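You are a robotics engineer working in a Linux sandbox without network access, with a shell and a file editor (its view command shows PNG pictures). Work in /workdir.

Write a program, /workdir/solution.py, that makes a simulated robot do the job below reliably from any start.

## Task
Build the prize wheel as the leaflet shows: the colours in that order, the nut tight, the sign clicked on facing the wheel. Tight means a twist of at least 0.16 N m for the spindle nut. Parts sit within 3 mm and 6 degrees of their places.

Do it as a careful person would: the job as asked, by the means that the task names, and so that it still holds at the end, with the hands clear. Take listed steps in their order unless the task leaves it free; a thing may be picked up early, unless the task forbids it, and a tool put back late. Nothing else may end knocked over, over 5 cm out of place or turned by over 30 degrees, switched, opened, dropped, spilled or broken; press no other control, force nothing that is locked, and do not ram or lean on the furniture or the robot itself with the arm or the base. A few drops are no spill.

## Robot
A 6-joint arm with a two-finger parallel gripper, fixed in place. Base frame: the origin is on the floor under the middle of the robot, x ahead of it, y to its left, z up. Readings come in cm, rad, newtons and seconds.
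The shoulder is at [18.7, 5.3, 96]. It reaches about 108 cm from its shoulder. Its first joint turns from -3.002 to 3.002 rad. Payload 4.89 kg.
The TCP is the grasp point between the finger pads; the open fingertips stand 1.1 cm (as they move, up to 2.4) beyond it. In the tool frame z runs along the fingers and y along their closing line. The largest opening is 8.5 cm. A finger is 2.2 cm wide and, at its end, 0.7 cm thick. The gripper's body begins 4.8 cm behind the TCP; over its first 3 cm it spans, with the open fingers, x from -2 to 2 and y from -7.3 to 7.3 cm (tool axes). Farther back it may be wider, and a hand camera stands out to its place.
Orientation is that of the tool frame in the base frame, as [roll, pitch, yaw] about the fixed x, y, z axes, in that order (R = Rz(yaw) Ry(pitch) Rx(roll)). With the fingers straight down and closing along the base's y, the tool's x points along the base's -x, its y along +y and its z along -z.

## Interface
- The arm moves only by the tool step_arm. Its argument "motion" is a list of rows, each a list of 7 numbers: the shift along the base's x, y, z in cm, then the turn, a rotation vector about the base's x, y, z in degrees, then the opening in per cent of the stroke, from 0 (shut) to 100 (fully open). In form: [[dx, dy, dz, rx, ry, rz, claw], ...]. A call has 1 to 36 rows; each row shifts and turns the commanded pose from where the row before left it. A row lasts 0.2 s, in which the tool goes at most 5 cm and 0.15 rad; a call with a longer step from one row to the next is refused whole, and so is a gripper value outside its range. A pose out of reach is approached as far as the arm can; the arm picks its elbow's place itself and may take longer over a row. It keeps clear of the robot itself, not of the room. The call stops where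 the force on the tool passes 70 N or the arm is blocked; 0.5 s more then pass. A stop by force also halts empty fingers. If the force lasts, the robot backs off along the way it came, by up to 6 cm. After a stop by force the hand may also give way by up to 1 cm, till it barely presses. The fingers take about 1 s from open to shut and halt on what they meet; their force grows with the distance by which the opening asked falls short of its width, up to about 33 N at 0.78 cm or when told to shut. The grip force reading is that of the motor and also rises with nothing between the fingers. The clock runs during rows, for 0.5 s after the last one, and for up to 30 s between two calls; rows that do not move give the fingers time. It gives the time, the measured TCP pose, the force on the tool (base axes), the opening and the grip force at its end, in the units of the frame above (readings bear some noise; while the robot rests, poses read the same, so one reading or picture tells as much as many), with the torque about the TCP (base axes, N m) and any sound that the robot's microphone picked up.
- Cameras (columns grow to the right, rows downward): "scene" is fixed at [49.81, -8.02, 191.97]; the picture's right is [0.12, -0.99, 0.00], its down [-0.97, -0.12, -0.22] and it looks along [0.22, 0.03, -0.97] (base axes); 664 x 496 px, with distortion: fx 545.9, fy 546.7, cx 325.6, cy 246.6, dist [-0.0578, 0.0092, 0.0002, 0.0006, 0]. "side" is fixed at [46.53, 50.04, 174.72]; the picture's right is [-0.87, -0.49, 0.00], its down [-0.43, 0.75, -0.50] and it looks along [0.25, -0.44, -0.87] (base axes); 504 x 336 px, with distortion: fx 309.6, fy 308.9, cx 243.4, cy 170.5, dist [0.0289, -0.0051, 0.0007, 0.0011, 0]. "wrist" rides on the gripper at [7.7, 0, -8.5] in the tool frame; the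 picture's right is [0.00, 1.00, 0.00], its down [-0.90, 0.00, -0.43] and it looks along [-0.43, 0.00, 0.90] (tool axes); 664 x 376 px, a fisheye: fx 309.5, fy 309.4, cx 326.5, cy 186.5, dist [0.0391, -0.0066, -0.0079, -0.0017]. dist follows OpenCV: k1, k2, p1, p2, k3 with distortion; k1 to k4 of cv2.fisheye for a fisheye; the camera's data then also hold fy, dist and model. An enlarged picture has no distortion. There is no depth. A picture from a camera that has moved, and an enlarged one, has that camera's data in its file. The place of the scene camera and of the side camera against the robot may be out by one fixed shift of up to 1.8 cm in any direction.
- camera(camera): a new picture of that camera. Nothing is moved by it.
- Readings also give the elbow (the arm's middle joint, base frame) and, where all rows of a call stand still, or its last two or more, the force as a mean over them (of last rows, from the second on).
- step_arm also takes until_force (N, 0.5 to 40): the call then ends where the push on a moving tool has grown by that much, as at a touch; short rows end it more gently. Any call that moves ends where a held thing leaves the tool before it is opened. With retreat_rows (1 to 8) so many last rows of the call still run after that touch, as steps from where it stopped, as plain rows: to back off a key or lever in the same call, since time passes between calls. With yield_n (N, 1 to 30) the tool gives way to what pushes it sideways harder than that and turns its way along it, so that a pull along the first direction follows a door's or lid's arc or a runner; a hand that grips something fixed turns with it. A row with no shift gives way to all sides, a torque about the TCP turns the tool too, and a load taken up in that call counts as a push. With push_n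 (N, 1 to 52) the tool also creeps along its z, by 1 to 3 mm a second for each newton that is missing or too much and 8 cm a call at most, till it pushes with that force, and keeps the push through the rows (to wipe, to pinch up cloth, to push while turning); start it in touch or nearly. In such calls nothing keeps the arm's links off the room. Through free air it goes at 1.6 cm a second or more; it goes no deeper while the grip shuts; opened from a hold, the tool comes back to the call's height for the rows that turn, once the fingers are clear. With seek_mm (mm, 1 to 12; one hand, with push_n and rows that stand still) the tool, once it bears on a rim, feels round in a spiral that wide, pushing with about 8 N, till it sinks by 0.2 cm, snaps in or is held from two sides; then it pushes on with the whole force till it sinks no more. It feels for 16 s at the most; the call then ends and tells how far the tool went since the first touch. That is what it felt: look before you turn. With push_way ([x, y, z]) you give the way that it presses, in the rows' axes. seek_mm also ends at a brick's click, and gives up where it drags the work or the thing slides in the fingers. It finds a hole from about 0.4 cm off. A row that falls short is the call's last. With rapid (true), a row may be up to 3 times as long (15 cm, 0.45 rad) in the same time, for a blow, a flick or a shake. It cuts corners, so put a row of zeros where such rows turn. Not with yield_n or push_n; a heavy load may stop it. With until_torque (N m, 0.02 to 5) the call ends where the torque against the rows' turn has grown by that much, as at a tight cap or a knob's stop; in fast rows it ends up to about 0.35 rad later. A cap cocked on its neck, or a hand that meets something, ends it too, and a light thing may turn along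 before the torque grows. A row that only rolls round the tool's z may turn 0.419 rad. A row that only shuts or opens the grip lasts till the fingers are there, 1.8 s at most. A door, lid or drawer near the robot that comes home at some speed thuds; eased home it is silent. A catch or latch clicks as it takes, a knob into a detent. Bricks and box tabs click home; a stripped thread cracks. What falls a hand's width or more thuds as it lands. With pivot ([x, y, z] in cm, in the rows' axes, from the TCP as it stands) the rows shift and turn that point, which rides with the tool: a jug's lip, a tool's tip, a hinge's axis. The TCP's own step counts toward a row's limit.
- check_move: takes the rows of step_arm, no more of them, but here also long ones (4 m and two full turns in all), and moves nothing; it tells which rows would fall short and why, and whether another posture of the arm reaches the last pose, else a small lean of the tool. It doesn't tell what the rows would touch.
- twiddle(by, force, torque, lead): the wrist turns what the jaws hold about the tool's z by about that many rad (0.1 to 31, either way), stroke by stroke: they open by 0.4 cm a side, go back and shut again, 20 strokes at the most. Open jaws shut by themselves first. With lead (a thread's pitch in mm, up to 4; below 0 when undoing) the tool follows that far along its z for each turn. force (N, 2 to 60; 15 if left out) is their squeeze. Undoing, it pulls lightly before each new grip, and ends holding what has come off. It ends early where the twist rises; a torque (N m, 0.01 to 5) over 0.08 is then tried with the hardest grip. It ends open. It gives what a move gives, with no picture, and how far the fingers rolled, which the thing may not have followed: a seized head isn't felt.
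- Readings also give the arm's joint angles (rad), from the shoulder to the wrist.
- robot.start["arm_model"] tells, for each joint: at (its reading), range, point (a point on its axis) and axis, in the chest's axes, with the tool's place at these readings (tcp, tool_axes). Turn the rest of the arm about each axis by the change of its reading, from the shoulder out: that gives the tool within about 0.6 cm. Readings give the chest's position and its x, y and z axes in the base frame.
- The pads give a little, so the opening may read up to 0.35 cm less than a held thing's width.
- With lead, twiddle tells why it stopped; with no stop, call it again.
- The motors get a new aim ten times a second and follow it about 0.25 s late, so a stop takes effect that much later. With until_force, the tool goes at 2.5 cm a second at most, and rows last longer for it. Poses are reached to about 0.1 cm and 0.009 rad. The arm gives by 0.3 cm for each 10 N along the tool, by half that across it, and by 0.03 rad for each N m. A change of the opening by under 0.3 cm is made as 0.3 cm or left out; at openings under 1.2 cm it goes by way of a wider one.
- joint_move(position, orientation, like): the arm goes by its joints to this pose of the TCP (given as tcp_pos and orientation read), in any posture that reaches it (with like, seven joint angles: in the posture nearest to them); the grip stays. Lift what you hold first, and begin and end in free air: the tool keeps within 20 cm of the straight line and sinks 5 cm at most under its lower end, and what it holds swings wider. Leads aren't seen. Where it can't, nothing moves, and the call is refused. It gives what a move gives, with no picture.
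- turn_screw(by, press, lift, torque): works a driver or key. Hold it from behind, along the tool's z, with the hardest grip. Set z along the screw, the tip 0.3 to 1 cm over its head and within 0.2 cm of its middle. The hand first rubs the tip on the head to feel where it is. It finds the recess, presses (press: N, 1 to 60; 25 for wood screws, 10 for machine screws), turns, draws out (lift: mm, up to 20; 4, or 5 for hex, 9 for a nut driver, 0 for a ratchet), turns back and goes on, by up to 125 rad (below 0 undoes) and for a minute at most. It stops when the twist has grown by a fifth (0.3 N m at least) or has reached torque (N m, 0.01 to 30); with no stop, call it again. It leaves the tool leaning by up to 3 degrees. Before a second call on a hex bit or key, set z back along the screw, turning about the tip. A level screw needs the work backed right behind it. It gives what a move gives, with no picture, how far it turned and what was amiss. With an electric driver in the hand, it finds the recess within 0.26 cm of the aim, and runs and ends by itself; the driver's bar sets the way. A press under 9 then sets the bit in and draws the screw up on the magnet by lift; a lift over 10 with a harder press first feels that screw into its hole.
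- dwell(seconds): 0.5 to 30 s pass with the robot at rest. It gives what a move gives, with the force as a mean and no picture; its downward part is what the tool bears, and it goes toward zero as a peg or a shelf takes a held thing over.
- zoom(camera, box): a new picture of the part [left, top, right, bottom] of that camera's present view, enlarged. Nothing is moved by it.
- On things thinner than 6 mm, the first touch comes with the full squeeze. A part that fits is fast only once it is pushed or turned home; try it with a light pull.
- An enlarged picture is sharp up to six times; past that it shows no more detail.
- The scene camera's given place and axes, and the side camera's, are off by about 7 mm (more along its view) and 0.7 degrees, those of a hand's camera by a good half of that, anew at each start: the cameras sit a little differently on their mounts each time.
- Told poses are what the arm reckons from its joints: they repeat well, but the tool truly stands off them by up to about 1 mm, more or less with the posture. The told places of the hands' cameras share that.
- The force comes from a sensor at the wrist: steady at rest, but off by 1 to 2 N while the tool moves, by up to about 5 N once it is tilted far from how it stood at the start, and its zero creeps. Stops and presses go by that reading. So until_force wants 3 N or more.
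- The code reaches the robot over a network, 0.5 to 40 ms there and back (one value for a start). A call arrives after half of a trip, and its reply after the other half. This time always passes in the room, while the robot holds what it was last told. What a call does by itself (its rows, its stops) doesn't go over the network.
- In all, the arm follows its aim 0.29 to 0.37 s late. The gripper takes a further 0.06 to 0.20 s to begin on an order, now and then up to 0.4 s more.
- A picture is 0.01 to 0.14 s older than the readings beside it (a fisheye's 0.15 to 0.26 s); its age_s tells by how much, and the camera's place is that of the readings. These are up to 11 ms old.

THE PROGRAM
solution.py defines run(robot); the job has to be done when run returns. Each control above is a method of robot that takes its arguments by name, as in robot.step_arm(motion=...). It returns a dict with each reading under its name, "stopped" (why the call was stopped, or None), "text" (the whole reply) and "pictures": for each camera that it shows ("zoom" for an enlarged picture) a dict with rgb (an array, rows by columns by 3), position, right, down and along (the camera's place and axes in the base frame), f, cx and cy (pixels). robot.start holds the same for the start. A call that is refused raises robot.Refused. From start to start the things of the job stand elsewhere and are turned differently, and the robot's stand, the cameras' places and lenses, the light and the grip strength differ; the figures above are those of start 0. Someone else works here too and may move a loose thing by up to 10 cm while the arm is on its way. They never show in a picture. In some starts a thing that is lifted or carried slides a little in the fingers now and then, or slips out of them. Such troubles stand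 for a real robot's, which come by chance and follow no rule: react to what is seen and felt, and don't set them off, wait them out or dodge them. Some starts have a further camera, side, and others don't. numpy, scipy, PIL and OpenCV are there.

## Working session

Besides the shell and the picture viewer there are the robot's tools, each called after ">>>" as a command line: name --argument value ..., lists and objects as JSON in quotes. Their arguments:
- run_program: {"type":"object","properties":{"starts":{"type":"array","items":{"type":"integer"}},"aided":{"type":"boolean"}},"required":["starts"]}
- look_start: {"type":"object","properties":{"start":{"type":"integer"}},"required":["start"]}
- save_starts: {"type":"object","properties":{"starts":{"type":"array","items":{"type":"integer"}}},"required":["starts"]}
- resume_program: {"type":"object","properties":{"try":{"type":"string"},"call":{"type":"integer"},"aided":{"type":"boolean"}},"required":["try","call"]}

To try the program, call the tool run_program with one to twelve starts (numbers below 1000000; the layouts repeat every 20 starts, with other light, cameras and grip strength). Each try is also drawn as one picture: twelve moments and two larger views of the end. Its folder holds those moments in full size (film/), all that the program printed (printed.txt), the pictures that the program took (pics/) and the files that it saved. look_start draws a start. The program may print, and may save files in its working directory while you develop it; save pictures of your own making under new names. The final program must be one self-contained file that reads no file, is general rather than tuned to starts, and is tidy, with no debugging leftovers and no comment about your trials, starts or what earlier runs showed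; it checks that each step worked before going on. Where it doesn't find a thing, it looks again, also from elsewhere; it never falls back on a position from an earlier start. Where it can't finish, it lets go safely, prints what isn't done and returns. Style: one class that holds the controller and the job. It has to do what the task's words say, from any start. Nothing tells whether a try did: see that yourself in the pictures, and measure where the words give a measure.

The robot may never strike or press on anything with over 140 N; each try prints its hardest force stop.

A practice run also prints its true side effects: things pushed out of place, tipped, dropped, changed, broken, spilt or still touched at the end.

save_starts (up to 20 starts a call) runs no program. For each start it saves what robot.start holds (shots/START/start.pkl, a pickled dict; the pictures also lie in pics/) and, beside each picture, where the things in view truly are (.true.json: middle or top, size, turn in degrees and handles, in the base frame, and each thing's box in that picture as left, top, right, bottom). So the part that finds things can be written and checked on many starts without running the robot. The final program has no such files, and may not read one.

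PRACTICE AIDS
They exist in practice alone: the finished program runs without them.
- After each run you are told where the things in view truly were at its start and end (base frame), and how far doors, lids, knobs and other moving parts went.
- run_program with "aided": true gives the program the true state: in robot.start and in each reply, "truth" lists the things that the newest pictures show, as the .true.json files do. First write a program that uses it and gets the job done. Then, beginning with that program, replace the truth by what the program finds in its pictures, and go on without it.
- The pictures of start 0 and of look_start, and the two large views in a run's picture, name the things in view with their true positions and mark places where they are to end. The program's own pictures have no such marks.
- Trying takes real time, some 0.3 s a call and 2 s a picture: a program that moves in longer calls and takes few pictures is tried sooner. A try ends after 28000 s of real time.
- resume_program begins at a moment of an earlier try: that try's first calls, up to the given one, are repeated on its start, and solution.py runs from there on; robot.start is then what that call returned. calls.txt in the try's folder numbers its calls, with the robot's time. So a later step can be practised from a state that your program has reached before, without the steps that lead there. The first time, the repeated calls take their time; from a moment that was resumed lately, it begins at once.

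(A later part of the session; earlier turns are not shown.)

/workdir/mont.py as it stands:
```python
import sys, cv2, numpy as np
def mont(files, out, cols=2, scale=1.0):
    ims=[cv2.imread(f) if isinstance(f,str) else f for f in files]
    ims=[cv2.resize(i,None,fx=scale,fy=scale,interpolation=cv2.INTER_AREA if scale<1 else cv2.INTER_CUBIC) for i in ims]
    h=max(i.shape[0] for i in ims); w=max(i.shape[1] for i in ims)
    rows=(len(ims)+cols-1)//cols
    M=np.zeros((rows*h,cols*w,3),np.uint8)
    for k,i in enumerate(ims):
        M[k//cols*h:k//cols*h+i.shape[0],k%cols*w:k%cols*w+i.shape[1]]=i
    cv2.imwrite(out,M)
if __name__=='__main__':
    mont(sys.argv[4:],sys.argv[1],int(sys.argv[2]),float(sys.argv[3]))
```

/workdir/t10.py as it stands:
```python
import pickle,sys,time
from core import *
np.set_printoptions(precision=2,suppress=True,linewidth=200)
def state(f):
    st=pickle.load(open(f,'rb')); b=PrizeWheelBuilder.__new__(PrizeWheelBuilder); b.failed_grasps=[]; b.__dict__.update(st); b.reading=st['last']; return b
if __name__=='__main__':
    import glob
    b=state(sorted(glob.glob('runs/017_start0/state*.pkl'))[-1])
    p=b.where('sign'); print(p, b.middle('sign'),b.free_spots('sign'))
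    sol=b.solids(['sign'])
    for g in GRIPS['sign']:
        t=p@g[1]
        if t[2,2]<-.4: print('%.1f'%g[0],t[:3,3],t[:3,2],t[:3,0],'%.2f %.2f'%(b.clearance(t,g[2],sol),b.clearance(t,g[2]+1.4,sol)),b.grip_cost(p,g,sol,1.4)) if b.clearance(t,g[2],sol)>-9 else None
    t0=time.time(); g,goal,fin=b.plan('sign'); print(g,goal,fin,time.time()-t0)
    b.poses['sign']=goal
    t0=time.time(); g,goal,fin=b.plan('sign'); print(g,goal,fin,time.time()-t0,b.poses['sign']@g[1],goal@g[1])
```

>>> run_program --starts '[21,22,23,24,25,26]' --aided true

```text
start 21: the program ran to its end; ended at 961 s after 405 calls; force stops 0; side effects: none; picture: runs/047_start21/film.png
truly, at the start (base frame, cm): prize wheel foot middle [66.4, 0.4, 78.9], turned -91.0 degrees; bearing collar middle [61.7, 51.1, 75.8], turned 115.0 degrees; spinning wheel middle [63.4, 27.3, 77.4], turned -86.0 degrees; red prize wedge middle [60.2, -31.2, 77.3], turned -90.0 degrees; white prize wedge middle [68.0, -13.9, 76.4], turned 95.0 degrees; blue prize wedge middle [47.8, -24.6, 77.3], turned 36.0 degrees; yellow prize wedge middle [84.1, -38.0, 76.4], turned 142.0 degrees; green prize wedge middle [50.9, -48.1, 76.4], turned 155.0 degrees; pink prize wedge middle [70.2, -31.2, 77.3], turned -90.0 degrees; black prize wedge middle [47.0, -9.3, 76.4], turned -99.0 degrees; orange prize wedge middle [45.0, 6.3, 76.4], turned 10.0 degrees; hub cover middle [45.2, 39.5, 76.6], turned 166.0 degrees; pointer post middle [52.7, 18.2, 80.2], turned -86.0 degrees; pointer arrow middle [61.4, -39.4, 76.5], turned 89.0 degrees; spindle nut middle [65.0, 44.7, 75.7], turned 106.0 degrees; prize wheel sign middle [75.9, 41.5, 76.2], turned 2.0 degrees
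truly, at the end (base frame, cm): prize wheel foot middle [66.4, 0.4, 78.9], turned -91.0 degrees; bearing collar middle [63.4, 0.4, 77.0], turned 62.0 degrees; spinning wheel middle [63.5, 0.4, 79.3], turned -92.0 degrees; red prize wedge middle [69.2, 0.2, 79.8], turned -92.0 degrees; white prize wedge middle [67.4, -3.7, 79.8], turned -137.0 degrees; blue prize wedge middle [63.3, -5.3, 79.8], turned 178.0 degrees; yellow prize wedge middle [59.4, -3.5, 79.8], turned 133.0 degrees; green prize wedge middle [57.8, 0.5, 79.8], turned 88.0 degrees; pink prize wedge middle [59.6, 4.5, 79.8], turned 43.0 degrees; black prize wedge middle [63.7, 6.1, 79.8], turned -2.0 degrees; orange prize wedge middle [67.7, 4.3, 79.8], turned -47.0 degrees; hub cover middle [63.5, 0.4, 80.4], turned 120.0 degrees; pointer post middle [75.9, 0.1, 80.5], turned -91.0 degrees; pointer arrow middle [73.9, 0.2, 82.8], turned -91.0 degrees; spindle nut middle [63.5, 0.4, 82.4], turned 58.0 degrees; prize wheel sign middle [75.9, 0.1, 86.4], turned -91.0 degrees
The prize wheel is built.

start 22: the program ran to its end; ended at 971 s after 386 calls; force stops 0; side effects: none; picture: runs/047_start22/film.png
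truly, at the start (base frame, cm): prize wheel foot middle [70.0, 0.1, 78.9], turned -79.0 degrees; bearing collar middle [52.4, 13.3, 75.8], turned 0.0 degrees; spinning wheel middle [68.3, 29.7, 77.4], turned -90.0 degrees; red prize wedge middle [63.1, -29.9, 77.3], turned -90.0 degrees; white prize wedge middle [74.6, -17.7, 77.3], turned -11.0 degrees; blue prize wedge middle [51.2, -36.0, 77.3], turned 93.0 degrees; yellow prize wedge middle [81.6, -39.6, 76.7], turned 6.0 degrees; green prize wedge middle [63.2, -37.8, 77.3], turned -90.0 degrees; pink prize wedge middle [73.1, -29.8, 77.3], turned -90.0 degrees; black prize wedge middle [50.4, -6.4, 76.4], turned -131.0 degrees; orange prize wedge middle [52.9, -19.1, 77.3], turned 101.0 degrees; hub cover middle [52.1, 5.6, 76.0], turned 17.0 degrees; pointer post middle [57.0, 21.4, 80.2], turned -90.0 degrees; pointer arrow middle [62.9, -48.5, 75.6], turned 79.0 degrees; spindle nut middle [62.0, 52.5, 75.7], turned -46.0 degrees; prize wheel sign middle [78.7, 39.5, 78.9], turned -90.0 degrees
truly, at the end (base frame, cm): prize wheel foot middle [70.0, 0.1, 78.9], turned -79.0 degrees; bearing collar middle [67.2, -0.5, 77.0], turned -18.0 degrees; spinning wheel middle [67.2, -0.5, 79.3], turned -80.0 degrees; red prize wedge middle [72.8, 0.5, 79.8], turned -80.0 degrees; white prize wedge middle [71.9, -3.8, 79.8], turned -125.0 degrees; blue prize wedge middle [68.2, -6.1, 79.8], turned -170.0 degrees; yellow prize wedge middle [63.9, -5.1, 79.8], turned 145.0 degrees; green prize wedge middle [61.6, -1.5, 79.8], turned 100.0 degrees; pink prize wedge middle [62.6, 2.7, 79.8], turned 55.0 degrees; black prize wedge middle [66.2, 5.1, 79.8], turned 10.0 degrees; orange prize wedge middle [70.5,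 4.2, 79.8], turned -35.0 degrees; hub cover middle [67.2, -0.5, 80.4], turned 3.0 degrees; pointer post middle [79.4, 1.8, 80.5], turned -78.0 degrees; pointer arrow middle [77.4, 1.4, 82.8], turned -78.0 degrees; spindle nut middle [67.2, -0.5, 82.4], turned -68.0 degrees; prize wheel sign middle [79.4, 1.8, 86.4], turned -80.0 degrees
Setback: the arrow has been moved.
The prize wheel is built.

start 23: the program ran to its end; ended at 1044 s after 417 calls; force stops 0; side effects: none; picture: runs/047_start23/film.png
truly, at the start (base frame, cm): prize wheel foot middle [65.0, -4.0, 78.9], turned -94.0 degrees; bearing collar middle [44.0, 12.1, 75.8], turned 61.0 degrees; spinning wheel middle [63.3, 24.7, 77.4], turned -90.0 degrees; red prize wedge middle [60.5, -36.4, 77.3], turned -90.0 degrees; white prize wedge middle [71.5, -20.7, 76.8], turned 142.0 degrees; blue prize wedge middle [45.2, -34.0, 77.2], turned 20.0 degrees; yellow prize wedge middle [78.0, -46.0, 77.0], turned -45.0 degrees; green prize wedge middle [48.5, -47.0, 77.3], turned -25.0 degrees; pink prize wedge middle [70.5, -36.4, 77.3], turned -90.0 degrees; black prize wedge middle [58.7, -23.7, 77.2], turned 77.0 degrees; orange prize wedge middle [46.2, 2.8, 76.4], turned -46.0 degrees; hub cover middle [58.0, 46.5, 76.0], turned -116.0 degrees; pointer post middle [52.0, 16.4, 80.2], turned -90.0 degrees; pointer arrow middle [46.6, -7.9, 75.6], turned -108.0 degrees; spindle nut middle [49.8, 43.4, 75.7], turned -93.0 degrees; prize wheel sign middle [79.8, 30.4, 76.0], turned -19.0 degrees
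truly, at the end (base frame, cm): prize wheel foot middle [64.9, -4.0, 78.9], turned -93.0 degrees; bearing collar middle [62.0, -3.8, 77.0], turned 23.0 degrees; spinning wheel middle [62.1, -3.8, 79.3], turned -93.0 degrees; red prize wedge middle [67.8, -4.2, 79.8], turned -93.0 degrees; white prize wedge middle [65.8, -8.1, 79.8], turned -138.0 degrees; blue prize wedge middle [61.7, -9.5, 79.8], turned 176.0 degrees; yellow prize wedge middle [57.8, -7.6, 79.8], turned 131.0 degrees; green prize wedge middle [56.4, -3.5, 79.8], turned 87.0 degrees; pink prize wedge middle [58.3, 0.4, 79.8], turned 42.0 degrees; black prize wedge middle [62.4, 1.9, 79.8], turned -3.0 degrees; orange prize wedge middle [66.4, -0.1, 79.8], turned -48.0 degrees; hub cover middle [62.1, -3.8, 80.4], turned -161.0 degrees; pointer post middle [74.4, -4.6, 80.5], turned -93.0 degrees; pointer arrow middle [72.5, -4.5, 82.8], turned -93.0 degrees; spindle nut middle [62.0, -3.8, 82.4], turned -154.0 degrees; prize wheel sign middle [74.4, -4.6, 86.4], turned -94.0 degrees
Setback: the pink has been moved.
The prize wheel is built.

start 24: the program ran to its end; ended at 418 s after 122 calls; force stops 0; side effects: none; picture: runs/047_start24/film.png
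truly, at the start (base frame, cm): prize wheel foot middle [62.9, 1.9, 78.9], turned 1.0 degrees; bearing collar middle [46.4, 9.8, 75.8], turned -87.0 degrees; spinning wheel middle [58.3, 29.7, 77.4], turned -90.0 degrees; red prize wedge middle [54.7, -33.7, 77.3], turned -82.0 degrees; white prize wedge middle [67.8, -17.4, 77.1], turned 179.0 degrees; blue prize wedge middle [40.7, -11.6, 76.4], turned 49.0 degrees; yellow prize wedge middle [65.1, -38.8, 77.3], turned -87.0 degrees; green prize wedge middle [43.9, -51.5, 76.4], turned -84.0 degrees; pink prize wedge middle [64.7, -30.9, 77.3], turned -87.0 degrees; black prize wedge middle [54.2, -23.6, 77.3], turned -87.0 degrees; orange prize wedge middle [42.5, -25.8, 77.3], turned -2.0 degrees; hub cover middle [42.7, 42.1, 76.9], turned -56.0 degrees; pointer post middle [47.0, 21.4, 80.2], turned -90.0 degrees; pointer arrow middle [44.4, -38.4, 76.5], turned -120.0 degrees; spindle nut middle [50.1, -5.6, 75.7], turned 10.0 degrees; prize wheel sign middle [66.0, 43.8, 76.3], turned -179.0 degrees
truly, at the end (base frame, cm): prize wheel foot middle [62.9, 1.9, 78.9], turned 1.0 degrees; bearing collar middle [62.9, -1.0, 77.0], turned -101.0 degrees; spinning wheel middle [62.9, -1.0, 79.3], turned 1.0 degrees; red prize wedge middle [56.2, -38.7, 77.3], turned -80.0 degrees; white prize wedge middle [67.8, -17.4, 77.1], turned 179.0 degrees; blue prize wedge middle [40.7, -11.6, 76.4], turned 49.0 degrees; yellow prize wedge middle [65.1, -38.8, 77.3], turned -87.0 degrees; green prize wedge middle [43.9, -51.5, 76.4], turned -84.0 degrees; pink prize wedge middle [64.7, -30.9, 77.3], turned -87.0 degrees; black prize wedge middle [54.2, -23.6, 77.3], turned -87.0 degrees; orange prize wedge middle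 [42.5, -25.8, 77.3], turned -2.0 degrees; hub cover middle [42.7, 42.1, 76.9], turned -56.0 degrees; pointer post middle [47.0, 21.4, 80.2], turned -90.0 degrees; pointer arrow middle [44.4, -38.4, 76.5], turned -120.0 degrees; spindle nut middle [50.1, -5.6, 75.7], turned 10.0 degrees; prize wheel sign middle [66.0, 43.8, 76.3], turned -179.0 degrees
Setback: the red has been moved.
Setback: there is no way to grip the red.
Setback: there is no way to grip the red.
Setback: there is no way to grip the red.
Not done: not fitted: red, white, blue, yellow, green, pink, black, orange, cover, nut, post, arrow, sign.

start 25: the program ran to its end; ended at 1709 s after 583 calls; force stops 0; side effects: none; picture: runs/047_start25/film.png
truly, at the start (base frame, cm): prize wheel foot middle [71.0, -4.8, 78.9], turned -177.0 degrees; bearing collar middle [56.3, 51.1, 75.8], turned -156.0 degrees; spinning wheel middle [68.3, 29.7, 77.4], turned -90.0 degrees; red prize wedge middle [65.1, -35.2, 77.3], turned -96.0 degrees; white prize wedge middle [75.2, -23.3, 77.3], turned -90.0 degrees; blue prize wedge middle [55.2, -31.2, 77.3], turned -90.0 degrees; yellow prize wedge middle [98.6, -26.6, 76.4], turned 79.0 degrees; green prize wedge middle [64.2, -50.6, 76.4], turned 34.0 degrees; pink prize wedge middle [88.2, -25.8, 76.4], turned -5.0 degrees; black prize wedge middle [55.1, -6.2, 76.4], turned 160.0 degrees; orange prize wedge middle [55.2, -23.3, 77.3], turned -90.0 degrees; hub cover middle [51.3, 31.1, 76.9], turned -178.0 degrees; pointer post middle [57.0, 21.4, 80.2], turned -90.0 degrees; pointer arrow middle [55.5, -39.1, 76.5], turned -90.0 degrees; spindle nut middle [49.3, 23.5, 75.9], turned 165.0 degrees; prize wheel sign middle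 [79.7, 13.8, 76.0], turned 164.0 degrees
truly, at the end (base frame, cm): prize wheel foot middle [71.0, -4.8, 78.9], turned -177.0 degrees; bearing collar middle [70.8, -1.9, 77.0], turned 160.0 degrees; spinning wheel middle [70.9, -1.9, 79.3], turned -176.0 degrees; red prize wedge middle [76.4, -1.5, 79.7], turned -86.0 degrees; white prize wedge middle [66.6, 1.9, 79.8], turned 49.0 degrees; blue prize wedge middle [65.3, -2.2, 80.0], turned 94.0 degrees; yellow prize wedge middle [66.3, 36.9, 78.9], turned -158.0 degrees; green prize wedge middle [70.5, 3.7, 79.7], turned 4.0 degrees; pink prize wedge middle [67.1, -6.1, 80.0], turned 139.0 degrees; black prize wedge middle [74.5, 2.3, 79.7], turned -41.0 degrees; orange prize wedge middle [71.2, -7.5, 80.0], turned -176.0 degrees; hub cover middle [51.5, 31.2, 76.9], turned -177.0 degrees; pointer post middle [57.4, 21.7, 80.2], turned -89.0 degrees; pointer arrow middle [55.5, -39.1, 76.5], turned -90.0 degrees; spindle nut middle [49.5, 23.5, 75.9], turned 167.0 degrees; prize wheel sign middle [79.7, 13.8, 76.0], turned 164.0 degrees
Setback: the wheel was not where it had been.
Setback: the fingers did not get round the yellow.
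Setback: the fingers did not get round the yellow.
Setback: the fingers did not get round the yellow.
Setback: the fingers did not get round the yellow.
Setback: the fingers did not get round the yellow.
Setback: the fingers did not get round the yellow.
Setback: the fingers did not get round the yellow.
Setback: the fingers did not get round the yellow.
Setback: the fingers did not get round the yellow.
Setback: the fingers did not get round the yellow.
Setback: the fingers did not get round the yellow.
Setback: the fingers did not get round the yellow.
Setback: the fingers did not get round the yellow.
Not done: not fitted: yellow, cover, nut, post, arrow, sign.

start 26: the program ran to its end; ended at 1034 s after 412 calls; force stops 0; side effects: none; picture: runs/047_start26/film.png
truly, at the start (base frame, cm): prize wheel foot middle [80.6, -1.4, 78.9], turned -161.0 degrees; bearing collar middle [58.9, 4.0, 75.8], turned -120.0 degrees; spinning wheel middle [78.3, 24.7, 77.4], turned -90.0 degrees; red prize wedge middle [75.2, -36.2, 77.3], turned -90.0 degrees; white prize wedge middle [89.3, -20.6, 76.4], turned 91.0 degrees; blue prize wedge middle [75.4, -20.1, 76.4], turned -92.0 degrees; yellow prize wedge middle [85.2, -44.1, 77.3], turned -90.0 degrees; green prize wedge middle [75.2, -44.1, 77.3], turned -90.0 degrees; pink prize wedge middle [86.2, -34.1, 77.3], turned -56.0 degrees; black prize wedge middle [60.6, -24.9, 77.3], turned -162.0 degrees; orange prize wedge middle [70.0, -54.6, 76.4], turned -173.0 degrees; hub cover middle [73.7, 44.3, 76.0], turned 126.0 degrees; pointer post middle [67.0, 16.4, 80.2], turned -90.0 degrees; pointer arrow middle [65.5, -44.1, 76.5], turned -90.0 degrees; spindle nut middle [57.9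, 21.3, 75.7], turned -65.0 degrees; prize wheel sign middle [95.4, 31.7, 76.0], turned -133.0 degrees
truly, at the end (base frame, cm): prize wheel foot middle [80.6, -1.4, 78.9], turned -161.0 degrees; bearing collar middle [79.6, 1.4, 77.0], turned -123.0 degrees; spinning wheel middle [79.7, 1.3, 79.3], turned -161.0 degrees; red prize wedge middle [81.6, -4.0, 79.8], turned -161.0 degrees; white prize wedge middle [77.2, -3.8, 79.8], turned 154.0 degrees; blue prize wedge middle [74.4, -0.5, 79.8], turned 109.0 degrees; yellow prize wedge middle [74.6, 3.8, 79.8], turned 64.0 degrees; green prize wedge middle [77.8, 6.7, 79.8], turned 19.0 degrees; pink prize wedge middle [82.2, 6.5, 79.8], turned -26.0 degrees; black prize wedge middle [85.1, 3.2, 79.8], turned -70.0 degrees; orange prize wedge middle [84.8, -1.1, 79.8], turned -116.0 degrees; hub cover middle [79.7, 1.4, 80.4], turned 84.0 degrees; pointer post middle [83.7, -10.4, 80.5], turned -71.0 degrees; pointer arrow middle [83.1, -8.5, 82.8], turned -161.0 degrees; spindle nut middle [79.6, 1.4, 82.4], turned -71.0 degrees; prize wheel sign middle [83.7, -10.4, 86.4], turned -160.0 degrees
Setback: the yellow has been moved.
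The prize wheel is built.
```

```bash
cd /workdir; ./lv.py runs/047_start* | cut -c1-200
```

```text
===== runs/047_start21
 #107 located red 0.76 [69.2 0.2 79.9] err [-0.05 -0.03 0.08] tilt 5.1/0 aside 0.04 above 0.13 turn 5.1
 seat red [0.74 0.77] before [0.09 0.15 4.83] after [ 0.14 -0.02 0.67]
 #191 located green 0.83 [57.8 0.4 80. ] err [-0. -0.12 0.16] tilt 1.2/0 aside 0.12 above 0.13 turn 2.0
 seat green [0.82 0.85] before [0.14 0.23 0.99] after [0.08 0.05 0.81]
 #245 load orange [0.73 0.88] moved [ 0.03 -0.04 0.01] [ 0.6 -0.8 1. ] err [ 0.02 -0.18 0.08] tilt 1.2/4
 #343 located arrow 0.87 [73.9 0.1 82.9] err [-0.02 -0.15 0.17] tilt 2.4/3 aside 0.06 above 0.06 turn 2.4
 #389 load sign [0.14 0.87] moved [-0.08 0.04 -0.5 ] [0. 0.4 0.4] err [-0.01 -0.12 -0.02] tilt 0.9/1
*** The prize wheel is built.
steps {'sign': [343, 359, 375, 395]}
===== runs/047_start22
 #193 located green 0.69 [61.6 -1.5 79.9] err [-0.1 0.02 0.12] tilt 3.4/0 aside 0.08 above 0.15 turn 4.4
 seat green [0.76 0.71] before [0.06 0.26 3.4 ] after [ 0.01 -0.01 0.51]
 #327 located arrow 0.86 [ 62.9 -48.5 75.5] err [-0. -0.04 -0.13] tilt 2.7/0 
 #330 refit arrow False [0.89 0.84 0.06] err [ 6.6 -2.54 -0.13] tilt 2.7/0
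*** Setback: the arrow has been moved.
 #335 hunt arrow True err [-0.01 0.01 0.01] tilt 4.4/0 17s
*** The prize wheel is built.
steps {'arrow': [323, 331, 352]}
===== runs/047_start23
 #153 located yellow 0.87 [ 77.9 -46. 76.7] err [-0.08 -0. -0.27] tilt 8.9/9 
 #199 refit pink False [0.85 0.92 0.05] err [ 1.4 -6.51 -0.23] tilt 0.5/0
*** Setback: the pink has been moved.
 #204 hunt pink True err [-0.12 -0.01 -0.3 ] tilt 0.9/0 34s
 #208 located pink 0.85 [ 68.9 -29.9 77. ] err [-0.09 -0.02 -0.28] tilt 0.3/0 
 #225 located pink 0.82 [58.3 0.4 79.5] err [-0.01 -0.01 -0.28] tilt 0.4/0 aside 0.07 above -0.18 turn 0.5
 #339 located arrow 0.92 [46.5 -7.9 75.7] err [-0.11 0.04 0.07] tilt 3.4/0 
 seat arrow [0.82 0.88] before [ 0.08 -0.03 2.58] after [0.05 0.01 0.12]
*** The prize wheel is built.
steps {'pink': [192, 200, 221], 'sign': [356, 372, 388, 408]}
===== runs/047_start24
 #93 refit red False [0.76 0.87 0.04] err [-1.6 4.98 -0.08] tilt 0.5/0
*** Setback: the red has been moved.
 #98 hunt red True err [ 0.02 -0.16 -2.08] tilt 179.1/0 26s
 #102 located red 0.87 [ 56.2 -38.8 75.2] err [-0.02 -0.11 -2.05] tilt 179.0/0 
*** Setback: there is no way to grip the red.
 #107 hunt red True err [-0.06 -0.09 -1.93] tilt 178.8/0 29s
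 #111 located red 0.84 [ 56.2 -38.8 75.3] err [-0.03 -0.09 -2.01] tilt 179.8/0 
*** Setback: there is no way to grip the red.
 #116 hunt red True err [-0.03 -0.17 -2.05] tilt 177.7/0 34s
 #120 located red 0.85 [ 56.2 -38.8 75.2] err [ 0. -0.12 -2.06] tilt 179.0/0 
*** Setback: there is no way to grip the red.
*** Not done: not fitted: red, white, blue, yellow, green, pink, black, orange, cover, nut, post, arrow, sign.
steps {'red': [86, 94, 103, 112]}
===== runs/047_start25
#43 survey table 74.98 ['orange', 'pink', 'blue', 'white', 'green', 'black', 'red', 'yellow']
 yellow err [-19.08 41.46 -0.11] tilt 21.5/0
 #235 recognise yellow False [79.52 14.86 76.29] 2.5 err [-19.08 41.46 -0.11] tilt 21.5/0
 #239 hunt yellow False err [-19.08 41.46 -0.11] tilt 21.5/0 43s
 #247 hunt yellow False err [-19.08 41.46 -0.11] tilt 21.5/0 27s
 #251 hunt yellow True err [-18.09 41. -1.13] tilt 21.7/0 28s
 #269 recognise yellow False [79.34 14.91 76.29] 3 err [-19.08 41.46 -0.11] tilt 21.5/0
 #271 recognise yellow False [80.21 14.7 76.29] 3 err [-19.08 41.46 -0.11] tilt 21.5/0
 #273 recognise yellow False [79.91 13.81 76.29] 3 err [-19.08 41.46 -0.11] tilt 21.5/0
 #275 recognise yellow False [71.02 -7.38 80.29] 3 err [-19.08 41.46 -0.11] tilt 21.5/0
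 #277 recognise yellow False [66.84 2.14 80.28] 3 err [-19.08 41.46 -0.11] tilt 21.5/0
 #281 hunt yellow False err [-19.08 41.46 -0.11] tilt 21.5/0 23s
 #285 hunt yellow False err [-19.08 41.46 -0.11] tilt 21.5/0 24s
 #289 hunt yellow False err [-19.08 41.46 -0.11] tilt 21.5/0 24s
 #292 recognise yellow False [ 48. -60. 74.98] 13 err [-19.08 41.46 -0.11] tilt 21.5/0
 #294 recognise yellow False [ 48. -36. 74.98] 13 err [-19.08 41.46 -0.11] tilt 21.5/0
 #296 recognise yellow False [ 48. -12. 74.98] 13 err [-19.08 41.46 -0.11] tilt 21.5/0
 #298 recognise yellow False [48. 12. 74.98] 13 err [-19.08 41.46 -0.11] tilt 21.5/0
 #300 recognise yellow False [48. 36. 74.98] 13 err [-19.08 41.46 -0.11] tilt 21.5/0
 #302 recognise yellow False [48. 60. 74.98] 13 err [-19.08 41.46 -0.11] tilt 21.5/0
 #305 recognise yellow False [ 72. -60. 74.98] 13 err [-19.08 41.46 -0.11] tilt 21.5/0
 #307 recognise yellow False [ 72. -36. 74.98] 13 err [-19.08 41.46 -0.11] tilt 21.5/0
 #309 recognise yellow False [ 72. -12. 74.98] 13 err [-19.08 41.46 -0.11] tilt 21.5/0
 #311 recognise yellow False [72. 12. 74.98] 13 err [-19.08 41.46 -0.11] tilt 21.5/0
 #313 recognise yellow False [72. 36. 74.98] 13 err [-19.08 41.46 -0.11] tilt 21.5/0
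 #315 recognise yellow False [72. 60. 74.98] 13 err [-19.08 41.46 -0.11] tilt 21.5/0
 #318 recognise yellow False [ 96. -60. 74.98] 13 err [-19.08 41.46 -0.11] tilt 21.5/0
 #330 load yellow [0.24 0.58] moved [ 0.23 0.09 -1.91] [-11.3 -7.9 -14.2] err [-0.31 -0.32 -2.26] tilt 13.1/8
 #331 track wheel False [0.13] moved [0. 0. 0.] [0. 0. 0.] err [-0.03 0.01 0.01] tilt 0.6/2
 #339 recognise foot False [70.97 -4.82 78.83] 2.5 err [-0.03 -0.02 -0.07] tilt 0.0/0
 #341 recognise foot False [70.97 -4.82 78.83] 12 err [-0.03 -0.02 -0.07] tilt 0.0/0
 #355 recognise foot False [70.89 -4.86 78.82] 3 err [-0.03 -0.02 -0.07] tilt 0.0/0
 #357 recognise foot False [36.92 5.23 78.83] 3 err [-0.03 -0.02 -0.07] tilt 0.0/0
 #359 recognise foot False [36. 10.99 78.83] 3 err [-0.03 -0.02 -0.07] tilt 0.0/0
 #361 recognise foot False [36.88 6.44 78.83] 3 err [-0.03 -0.02 -0.07] tilt 0.0/0
 #363 recognise foot False [ 71.91 -23.35 79.73] 3 err [-0.03 -0.02 -0.07] tilt 0.0/0
 #365 recognise foot False [ 48. -60. 74.98] 13 err [-0.03 -0.02 -0.07] tilt 0.0/0
*** Setback: the wheel was not where it had been.
 #374 hunt yellow True err [-0.18 -0.23 -1.99] tilt 171.6/9 23s
 #378 located yellow 0.88 [65.8 36.4 77.1] err [-0.18 -0.21 -1.94] tilt 171.4/9 
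 plan yellow False price 5.96 width 6.80 tool tilt 60 -> 49 0.5s [ 61.27 -26.03 74.2 ]
*** Setback: the fingers did not get round the yellow.
 #390 hunt yellow True err [-0.12 -0.22 -1.98] tilt 171.5/9 25s
 #394 located yellow 0.94 [65.9 36.4 77.1] err [-0.14 -0.25 -1.91] tilt 171.3/9 
 plan yellow False price 6.44 width 6.80 tool tilt 49 -> 61 0.5s [ 59.66 -24.42 74.2 ]
 #397 refit yellow True [0.9 0.95 0.7 ] err [-0.13 -0.24 -1.94] tilt 171.5/9
*** Setback: the fingers did not get round the yellow.
 #406 hunt yellow True err [-0.14 -0.26 -1.99] tilt 171.5/9 22s
 #410 located yellow 0.88 [65.9 36.4 77. ] err [-0.13 -0.27 -1.95] tilt 171.4/9 
 plan yellow False price 5.96 width 6.80 tool tilt 61 -> 49 0.5s [ 61.27 -26.03 74.2 ]
*** Setback: the fingers did not get round the yellow.
 #422 hunt yellow True err [-0.11 -0.24 -1.9 ] tilt 171.3/9 24s
 #426 located yellow 0.91 [65.9 36.5 77.1] err [-0.13 -0.25 -1.93] tilt 171.3/9 
 plan yellow False price 6.44 width 6.80 tool tilt 49 -> 61 0.6s [ 59.66 -24.42 74.2 ]
 #429 refit yellow True [0.9 0.94 0.68] err [-0.12 -0.24 -1.94] tilt 171.5/9
*** Setback: the fingers did not get round the yellow.
 #439 hunt yellow True err [-0.13 -0.22 -2.03] tilt 171.7/9 25s
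 #443 located yellow 0.85 [65.9 36.5 77. ] err [-0.12 -0.2 -1.96] tilt 171.3/9 
 plan yellow False price 5.96 width 6.80 tool tilt 61 -> 49 0.6s [ 61.27 -26.03 74.2 ]
*** Setback: the fingers did not get round the yellow.
 #455 hunt yellow True err [-0.17 -0.28 -1.96] tilt 171.4/9 23s
 #459 located yellow 0.91 [65.9 36.4 77. ] err [-0.2 -0.28 -1.96] tilt 171.3/9 
 plan yellow False price 6.44 width 6.80 tool tilt 49 -> 61 0.7s [ 59.66 -24.42 74.2 ]
 #462 refit yellow True [0.89 0.93 0.69] err [-0.19 -0.27 -1.95] tilt 171.5/9
*** Setback: the fingers did not get round the yellow.
 #471 hunt yellow True err [-0.19 -0.29 -2.02] tilt 171.5/9 23s
 #475 located yellow 0.88 [65.9 36.5 77.1] err [-0.19 -0.3 -1.92] tilt 171.1/9 
 plan yellow False price 5.96 width 6.80 tool tilt 60 -> 49 0.8s [ 61.27 -26.03 74.2 ]
*** Setback: the fingers did not get round the yellow.
 #487 hunt yellow True err [-0.17 -0.27 -1.92] tilt 171.4/9 23s
 #491 located yellow 0.92 [65.9 36.5 77. ] err [-0.16 -0.26 -1.97] tilt 171.4/9 
 plan yellow False price 6.44 width 6.80 tool tilt 49 -> 61 0.8s [ 59.66 -24.42 74.2 ]
*** Setback: the fingers did not get round the yellow.
 #504 hunt yellow True err [-0.15 -0.22 -2.04] tilt 171.8/9 26s
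 #508 located yellow 0.94 [65.9 36.6 77.1] err [-0.19 -0.23 -1.93] tilt 171.1/9 
 plan yellow False price 5.96 width 6.80 tool tilt 60 -> 49 0.9s [ 61.27 -26.03 74.2 ]
*** Setback: the fingers did not get round the yellow.
 #520 hunt yellow True err [-0.14 -0.21 -1.98] tilt 171.5/9 24s
 #524 located yellow 0.91 [66. 36.6 77. ] err [-0.14 -0.21 -1.97] tilt 171.4/9 
 plan yellow False price 6.44 width 6.80 tool tilt 49 -> 61 0.9s [ 59.66 -24.42 74.2 ]
*** Setback: the fingers did not get round the yellow.
 #536 hunt yellow True err [-0.13 -0.25 -1.96] tilt 171.3/9 25s
 #540 located yellow 0.84 [66. 36.6 77. ] err [-0.11 -0.22 -1.98] tilt 171.6/9 
 plan yellow False price 5.96 width 6.80 tool tilt 61 -> 49 1.0s [ 61.27 -26.03 74.2 ]
*** Setback: the fingers did not get round the yellow.
 #552 hunt yellow True err [-0.12 -0.29 -1.87] tilt 171.5/9 28s
 #556 located yellow 0.90 [66.1 36.3 77. ] err [-0.12 -0.28 -1.89] tilt 171.5/9 
 plan yellow False price 6.44 width 6.80 tool tilt 49 -> 61 1.1s [ 59.66 -24.42 74.2 ]
*** Setback: the fingers did not get round the yellow.
 #569 hunt yellow True err [-0.12 -0.22 -1.93] tilt 171.5/9 27s
 #573 located yellow 0.93 [66.1 36.5 77. ] err [-0.09 -0.21 -1.85] tilt 171.4/9 
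 plan yellow False price 5.96 width 6.80 tool tilt 60 -> 49 1.1s [ 61.27 -26.03 74.2 ]
*** Setback: the fingers did not get round the yellow.
*** Not done: not fitted: yellow, cover, nut, post, arrow, sign.
steps {'yellow': [233, 370, 386, 402, 418, 434, 451, 467, 483, 499, 516, 532, 548, 564]}
===== runs/047_start26
 post err [-0.1 -1.45 -0.13] tilt 8.2/0
 #157 refit yellow False [0.91 0.92 0.11] err [-0.34 -3.03 -0.21] tilt 0.5/0
*** Setback: the yellow has been moved.
 #162 hunt yellow True err [ 0.06 -0.08 -0.34] tilt 1.1/0 37s
 #166 located yellow 0.85 [ 85.6 -41.1 77. ] err [ 0.03 -0.02 -0.29] tilt 0.4/0 
 #187 located green 0.76 [ 75.3 -44.1 77. ] err [ 0.09 -0.04 -0.27] tilt 0.5/0 
 #195 load green [0.52 0.84] moved [ 0.13 -0.14 0.02] [-0.7 0.3 -1.1] err [ 0.01 -0.06 -0.3 ] tilt 0.5/1
 #208 located pink 0.86 [ 86.3 -34.1 77. ] err [ 0.06 -0. -0.33] tilt 0.6/0 
 #339 located arrow 0.86 [ 65.6 -44.1 76.5] err [ 0.08 0. -0.04] tilt 3.1/0 
#408 true_up False 0.0
*** The prize wheel is built.
steps {'yellow': [150, 158, 179], 'sign': [356, 372, 392]}
```

```bash
cd /workdir; head -12 runs/047_start25/log.txt | cut -c1-200; sed -n '/#318/,/#378/p' runs/047_start25/log.txt | cut -c1-200; ls runs/047_start25/pics | head -50 | tr '\n' ' '; grep -h "survey" runs/0[234]*/log.txt | sed 's/.*table [0-9.]* //' | sort | uniq -c
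```

```text
  #33 located foot 0.62 [70.9 -4.8 78.9] err [-0.07  0.01 -0.03] tilt 0.1/0 
#43 survey table 74.98 ['orange', 'pink', 'blue', 'white', 'green', 'black', 'red', 'yellow']
    yellow err [-19.08  41.46  -0.11] tilt 21.5/0
#43 step collar t=74
  #48 located collar 0.97 [56.3 51.2 75.8] err [-0.02  0.09 -0.05] tilt 0.1/0 
  #56 load collar [0.61 0.99] moved [0.03 0.06 0.01] [-0.   0.   0.1] err [-0.06  0.04 -0.02] tilt 0.2/0
  #57 track foot True [0.71] moved [-0.    0.03  0.  ] [0. 0. 0.] err [-0.07  0.04 -0.07] tilt 0.0/0
   #59 step until_force=5 p [70.81 -1.92 78.79] f [-0.3  0.   0.7] gap 3.17 | stopped in row 28: force
  #59 pushed collar True short -0.03
#61 step collar t=150
  #65 located collar 0.91 [70.8 -1.9 77. ] err [ 0.01  0.02 -0.02] tilt 0.5/0 aside 0.04 above 0.00 turn 0.5
  seat collar [0.93 0.93] before [0.04 0.   0.46] after [0.03 0.   0.25]
  #318 recognise yellow False [ 96.   -60.    74.98] 13 err [-19.08  41.46  -0.11] tilt 21.5/0
  #320 recognise yellow True [ 96.   -36.    74.98] 13 err [-0.03 -0.02 -0.09] tilt 0.5/0
  #322 located yellow 0.82 [ 98.6 -26.6  76.2] err [ 0.05 -0.01 -0.18] tilt 0.2/0 
  #325 refit yellow True [0.78 0.87 0.57] err [ 0.03  0.01 -0.13] tilt 0.2/0
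  #330 load yellow [0.24 0.58] moved [ 0.23  0.09 -1.91] [-11.3  -7.9 -14.2] err [-0.31 -0.32 -2.26] tilt 13.1/8
  #331 track wheel False [0.13] moved [0. 0. 0.] [0. 0. 0.] err [-0.03  0.01  0.01] tilt 0.6/2
   #335 step until_force=3 p [67.79 34.18 81.1 ] f [-1.   1.7  2.6] gap 1.2 | stopped in row 12: force
  #339 recognise foot False [70.97 -4.82 78.83] 2.5 err [-0.03 -0.02 -0.07] tilt 0.0/0
  #341 recognise foot False [70.97 -4.82 78.83] 12 err [-0.03 -0.02 -0.07] tilt 0.0/0
  #355 recognise foot False [70.89 -4.86 78.82] 3 err [-0.03 -0.02 -0.07] tilt 0.0/0
  #357 recognise foot False [36.92  5.23 78.83] 3 err [-0.03 -0.02 -0.07] tilt 0.0/0
  #359 recognise foot False [36.   10.99 78.83] 3 err [-0.03 -0.02 -0.07] tilt 0.0/0
  #361 recognise foot False [36.88  6.44 78.83] 3 err [-0.03 -0.02 -0.07] tilt 0.0/0
  #363 recognise foot False [ 71.91 -23.35  79.73] 3 err [-0.03 -0.02 -0.07] tilt 0.0/0
  #365 recognise foot False [ 48.   -60.    74.98] 13 err [-0.03 -0.02 -0.07] tilt 0.0/0
  #367 recognise foot True [ 48.   -36.    74.98] 13 err [ 0.18 -0.11 -0.07] tilt 0.0/0
  #369 located foot 0.52 [70.9 -4.8 78.8] err [-0.05 -0.02 -0.08] tilt 0.0/0 
*** Setback: the wheel was not where it had been.
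#370 step yellow t=950
  #374 hunt yellow True err [-0.18 -0.23 -1.99] tilt 171.6/9 23s
  #378 located yellow 0.88 [65.8 36.4 77.1] err [-0.18 -0.21 -1.94] tilt 171.4/9 
000_scene.json 000_scene.png 000_side.json 000_side.png 000_wrist.json 000_wrist.png 003_zoom.json 003_zoom.png 004_zoom.json 004_zoom.png 005_zoom.json 005_zoom.png 006_zoom.json 006_zoom.png 007_zoom.json 007_zoom.png 008_zoom.json 008_zoom.png 009_zoom.json 009_zoom.png 010_zoom.json 010_zoom.png 011_zoom.json 011_zoom.png 015_zoom.json 015_zoom.png 018_zoom.json 018_zoom.png 020_zoom.json 020_zoom.png 023_zoom.json 023_zoom.png 025_zoom.json 025_zoom.png 028_zoom.json 028_zoom.png 030_zoom.json 030_zoom.png 033_zoom.json 033_zoom.png 035_zoom.json 035_zoom.png 038_zoom.json 038_zoom.png 040_zoom.json 040_zoom.png 043_zoom.json 043_zoom.png 044_zoom.json 044_zoom.png       1 ['orange', 'pink', 'blue', 'white', 'green', 'black', 'red', 'yellow']
     56 ['red', 'white', 'blue', 'yellow', 'green', 'pink', 'black', 'orange']
```

View /workdir/runs/047_start25/film.png

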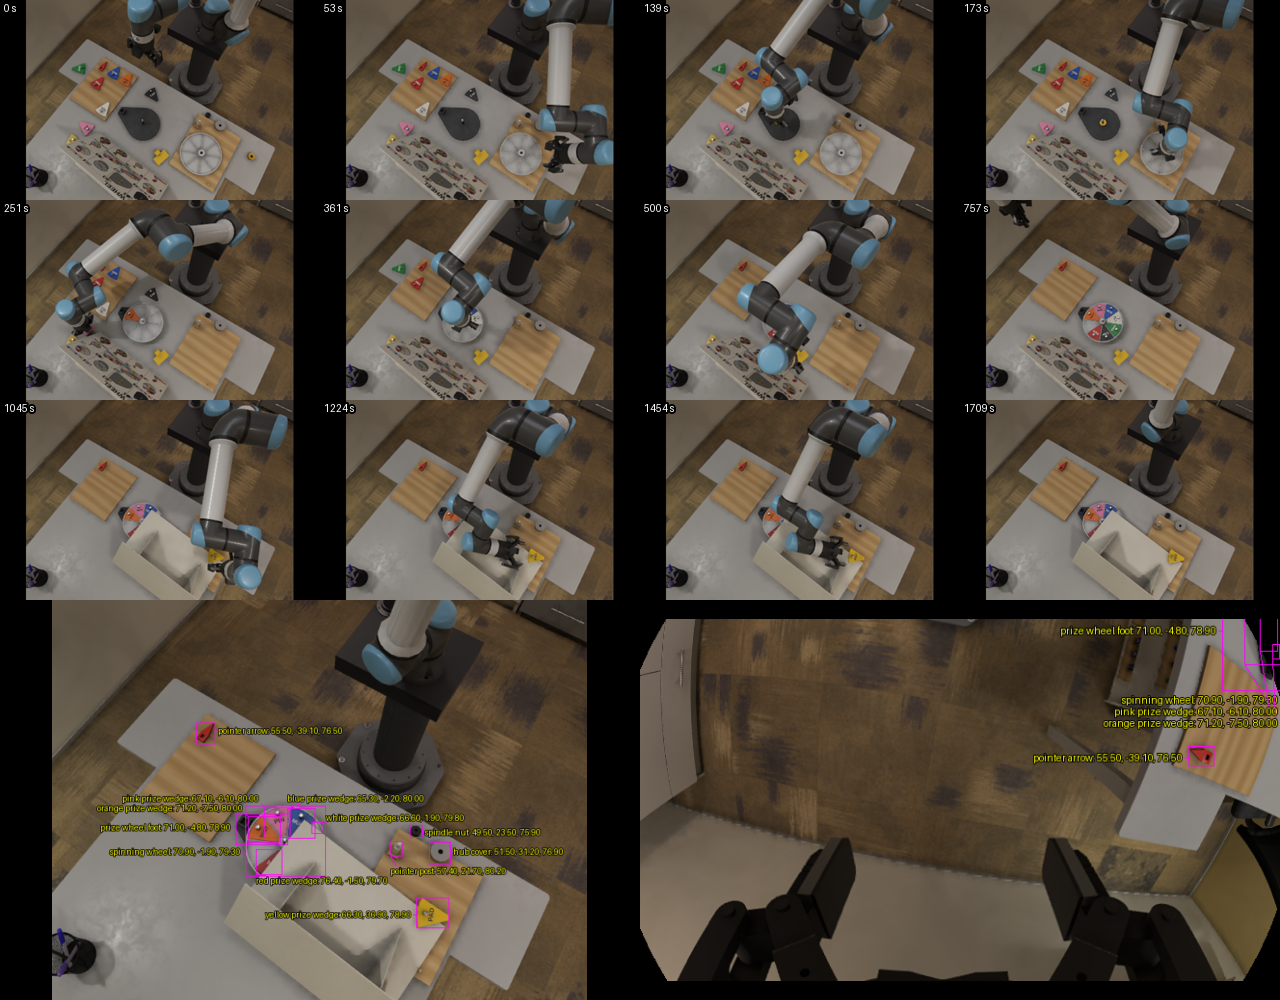

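```bash
cd /workdir; cat rv.py; cat sv.py; cat off.py; ls shots; ls shots/0 shots/0/pics
```

```text
from t10 import *
import json,glob,os
from PIL import Image
def view_of(b,run,call,gap=2.2):
    zs=[int(l.split()[0]) for l in open(run+'/calls.txt') if l.split()[-1]=='zoom']
    fs=sorted(glob.glob(run+'/pics/*zoom.png')); f=fs[zs.index(call)]
    p=json.load(open(f[:-3]+'json')); p['rgb']=np.array(Image.open(f).convert('RGB'))
    tool=camera_pose(p)@inverse(b.mount); balls=hand_balls(gap); balls[:,:3]=apply(tool,balls[:,:3])
    return dict(make_view(p,b.wrist_camera(tool),b.white['wrist'],balls),tool=tool)
def parts(b,name,views):
    sc,pose=b.settle(name,b.where(name),views); shape=b.model(name); others=b.occluders(name)
    sup=fit(shape,pose,views,[1e-3]*4,0.02,others)[1]
    shown=max(len(seen_edges(shape,pose,v,others)[0])/len(seen_edges(shape,pose,v,whole=True)[0]) for v in views)
    peg=fit(PEG,pose,views,[0.01]*4,0.03,others+placed_solids(shape['solids'][:1],pose))[1] if name in WEDGES else None
    tones=[tone(colour_at(v,shown_spots(shape_of(name),pose,v['camera'][:3,3])[0][shown_spots(shape_of(name),pose,v['camera'][:3,3])[1]>.1]),v['white']) for v in views]
    print(name,'%.2f'%sc,'sup',sup,'shown %.2f'%shown,'col',np.array([colour_match(name,pose,v,others) for v in views]),'peg',peg,tones[0])
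if __name__=='__main__':
  import re
  for run in sorted(glob.glob('runs/032_start*')):
    for l in open(run+'/log.txt'):
        m=re.search(r'#(\d+) located (\w+) (0\.[56]\d)',l)
        if m and m[2]!='foot':
            n=int(m[1]); f=run+'/state%03d.pkl'%(n-4)
            if not os.path.exists(f): continue
            b=state(f); parts(b,m[2],[view_of(b,run,n-2),view_of(b,run,n)])
from rv import *
def overview_of(b,run,first):
    zs=[int(l.split()[0]) for l in open(run+'/calls.txt') if l.split()[-1]=='zoom']
    fs=sorted(glob.glob(run+'/pics/*zoom.png')); lens=json.load(open(run+'/pics/000_scene.json'))
    size, scale = np.array([664,496]), 2.8
    size=np.array(Image.open(run+'/pics/000_scene.png').size)
    whole = dict(rgb=None, f=lens['f'] * scale, cx=lens['cx'] * scale, cy=lens['cy'] * scale)
    canvas = np.zeros((*(size[::-1] * scale).astype(int), 3), np.uint8)
    for c in range(first,first+9):
        f=fs[zs.index(c)]; tile=json.load(open(f[:-3]+'json')); tile['rgb']=np.array(Image.open(f).convert('RGB'))
        ratio = whole['f'] / tile['f']
        warp = np.array([[ratio, 0, whole['cx'] - ratio * tile['cx']], [0, ratio, whole['cy'] - ratio * tile['cy']]])
        cv2.warpAffine(tile['rgb'], warp, canvas.shape[1::-1], canvas, cv2.INTER_LINEAR, cv2.BORDER_TRANSPARENT)
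    return make_view(dict(whole, rgb=canvas), b.lens_error['scene'] @ camera_pose(lens), b.white['scene'])
if __name__=='__main__':
    run='runs/035_start41'; b=state(run+'/state039.pkl'); v=overview_of(b,run,31)
    b.poses.pop('post'); b.poses.pop('nut'); b.poses.pop('cover')
    im=v['image'].astype(np.uint8).copy()
    for sc,p in b.candidates('cover',v,TILES,12,10):
        print('%.2f'%sc,apply(p,SHAPES['cover']['middle']),tilt(p))
        for x,y in project(v,seen_edges(SHAPES['cover'],p,v)[0]): cv2.circle(im,(int(x),int(y)),1,(255,0,255),-1)
    cv2.imwrite('a.jpg',cv2.resize(im[...,::-1],None,fx=.7,fy=.7,interpolation=cv2.INTER_AREA))
import pickle,glob,time,sys
from core import *
from mont import mont
def load(f):
    d=pickle.load(open(f,'rb'))
    def un(v): return dict(v,image=cv2.imdecode(v['image'],1).astype(np.float32))
    for k in list(d):
        if k in('truth','mount'): continue
        d[k]=[un(v) for v in d[k]] if isinstance(d[k],list) else un(d[k])
    v=d['scene']; v['image']=v['image'][56:-56,56:-56].copy(); v['centre']=v['centre']-56
    return d
FILES=sorted(glob.glob('runs/00[78]_start*/data.pkl'),key=lambda f:int(f.split('start')[1].split('/')[0]))
def tpose(n,t): return frame(t['centre'])@turned(Z,t['yaw'])@turned(X,t['tilt'] if t['tilt']>60 else 0)@frame(-shape_of(n)['middle'])
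def draw(view,items,crop=None):
    im=np.clip(view['image'],0,255).astype(np.uint8).copy()
    for k,(shape,pose) in enumerate(items):
        p,_=seen_edges(shape,pose,view)
        for x,y in project(view,p): cv2.circle(im,(int(round(x)),int(round(y))),1,((255,0,255),(0,255,255),(0,255,0))[k%3],-1)
    return im
def save(name,im): cv2.imwrite('v/'+name,im[...,::-1])
class Fake(PrizeWheelBuilder):
    def __init__(s):
        s.table=75.; s.poses={}; s.seats={}; s.fixtures=[]; s.held=None
TILES=list(itertools.product((48,72,96),range(-60,61,24)))
def prep(f):
    d=load(f); tr=d['truth']; E=pickle.load(open(f.replace('data','E'),'rb')); b=Fake()
    sv=d['scene']; W=tpose('wheel',tr['wheel']); F=tpose('foot',tr['foot']); sv['white']=None
    c=f.replace('data','prep')
    import os
    if not os.path.exists(c):
        both=joined(placed(SHAPES['wheel'],W),placed(SHAPES['foot'],F))
        s,p=b.candidates('wheel',sv,TILES,12)[0]
        G,su,_=fit(both,frame(np.r_[(p-W)[:2,3],0]),[sv],(2,2,.7,.7),.5)
        sv['camera']=inverse(G)@sv['camera']
        sv['white']=colour_at(sv,apply(W,SHAPES['wheel']['spots']))
        b.poses.update(wheel=W,foot=F)
        b.poses['leaflet']=b.candidates('leaflet',sv,itertools.product(range(73,110,12),range(-36,37,12)),6.5)[0][1]
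        cc=b.candidates('wheel board',sv,TILES,12)
        b.poses['wheel board'],b.poses['wedge board']=sorted([p for s,p in cc[:2]],key=lambda p:-p[1,3])
        pickle.dump((sv['camera'],sv['white'],b.poses),open(c,'wb'))
    sv['camera'],sv['white'],b.poses=pickle.load(open(c,'rb'))
    b.fixtures=placed_solids(RACK,b.poses['wheel board'])
    ww=np.median([colour_at(dict(v,camera=v['camera']@E),apply(W,SHAPES['wheel']['spots'])) for v in d['cal']],0)
    for k in d:
        if k in('truth','mount','scene'): continue
        for v in (d[k] if isinstance(d[k],list) else [d[k]]): v.update(camera=v['camera']@E,white=ww)
    return d,tr,b,sv
def crop(view,items,at,half,size=300):
    x,y=project(view,np.array(at,float)); k=size/2/half
    M=np.array([[k,0,size/2-k*x],[0,k,size/2-k*y]])
    v=dict(view,image=cv2.warpAffine(view['image'],M,(size,size),flags=cv2.INTER_CUBIC),f=view['f']*k,centre=view['centre']*k+M[:,2])
    return draw(v,items)
def grid(ims,cols):
    ims=ims+[ims[0]*0]*(-len(ims)%cols); return np.vstack([np.hstack(ims[i:i+cols]) for i in range(0,len(ims),cols)])
0
1
10
11
12
13
14
15
16
17
18
19
2
3
4
5
6
7
8
9
shots/0:
pics
start.pkl

shots/0/pics:
000_scene.json
000_scene.png
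000_scene.true.json
000_side.json
000_side.png
000_side.true.json
000_wrist.json
000_wrist.png
000_wrist.true.json
```

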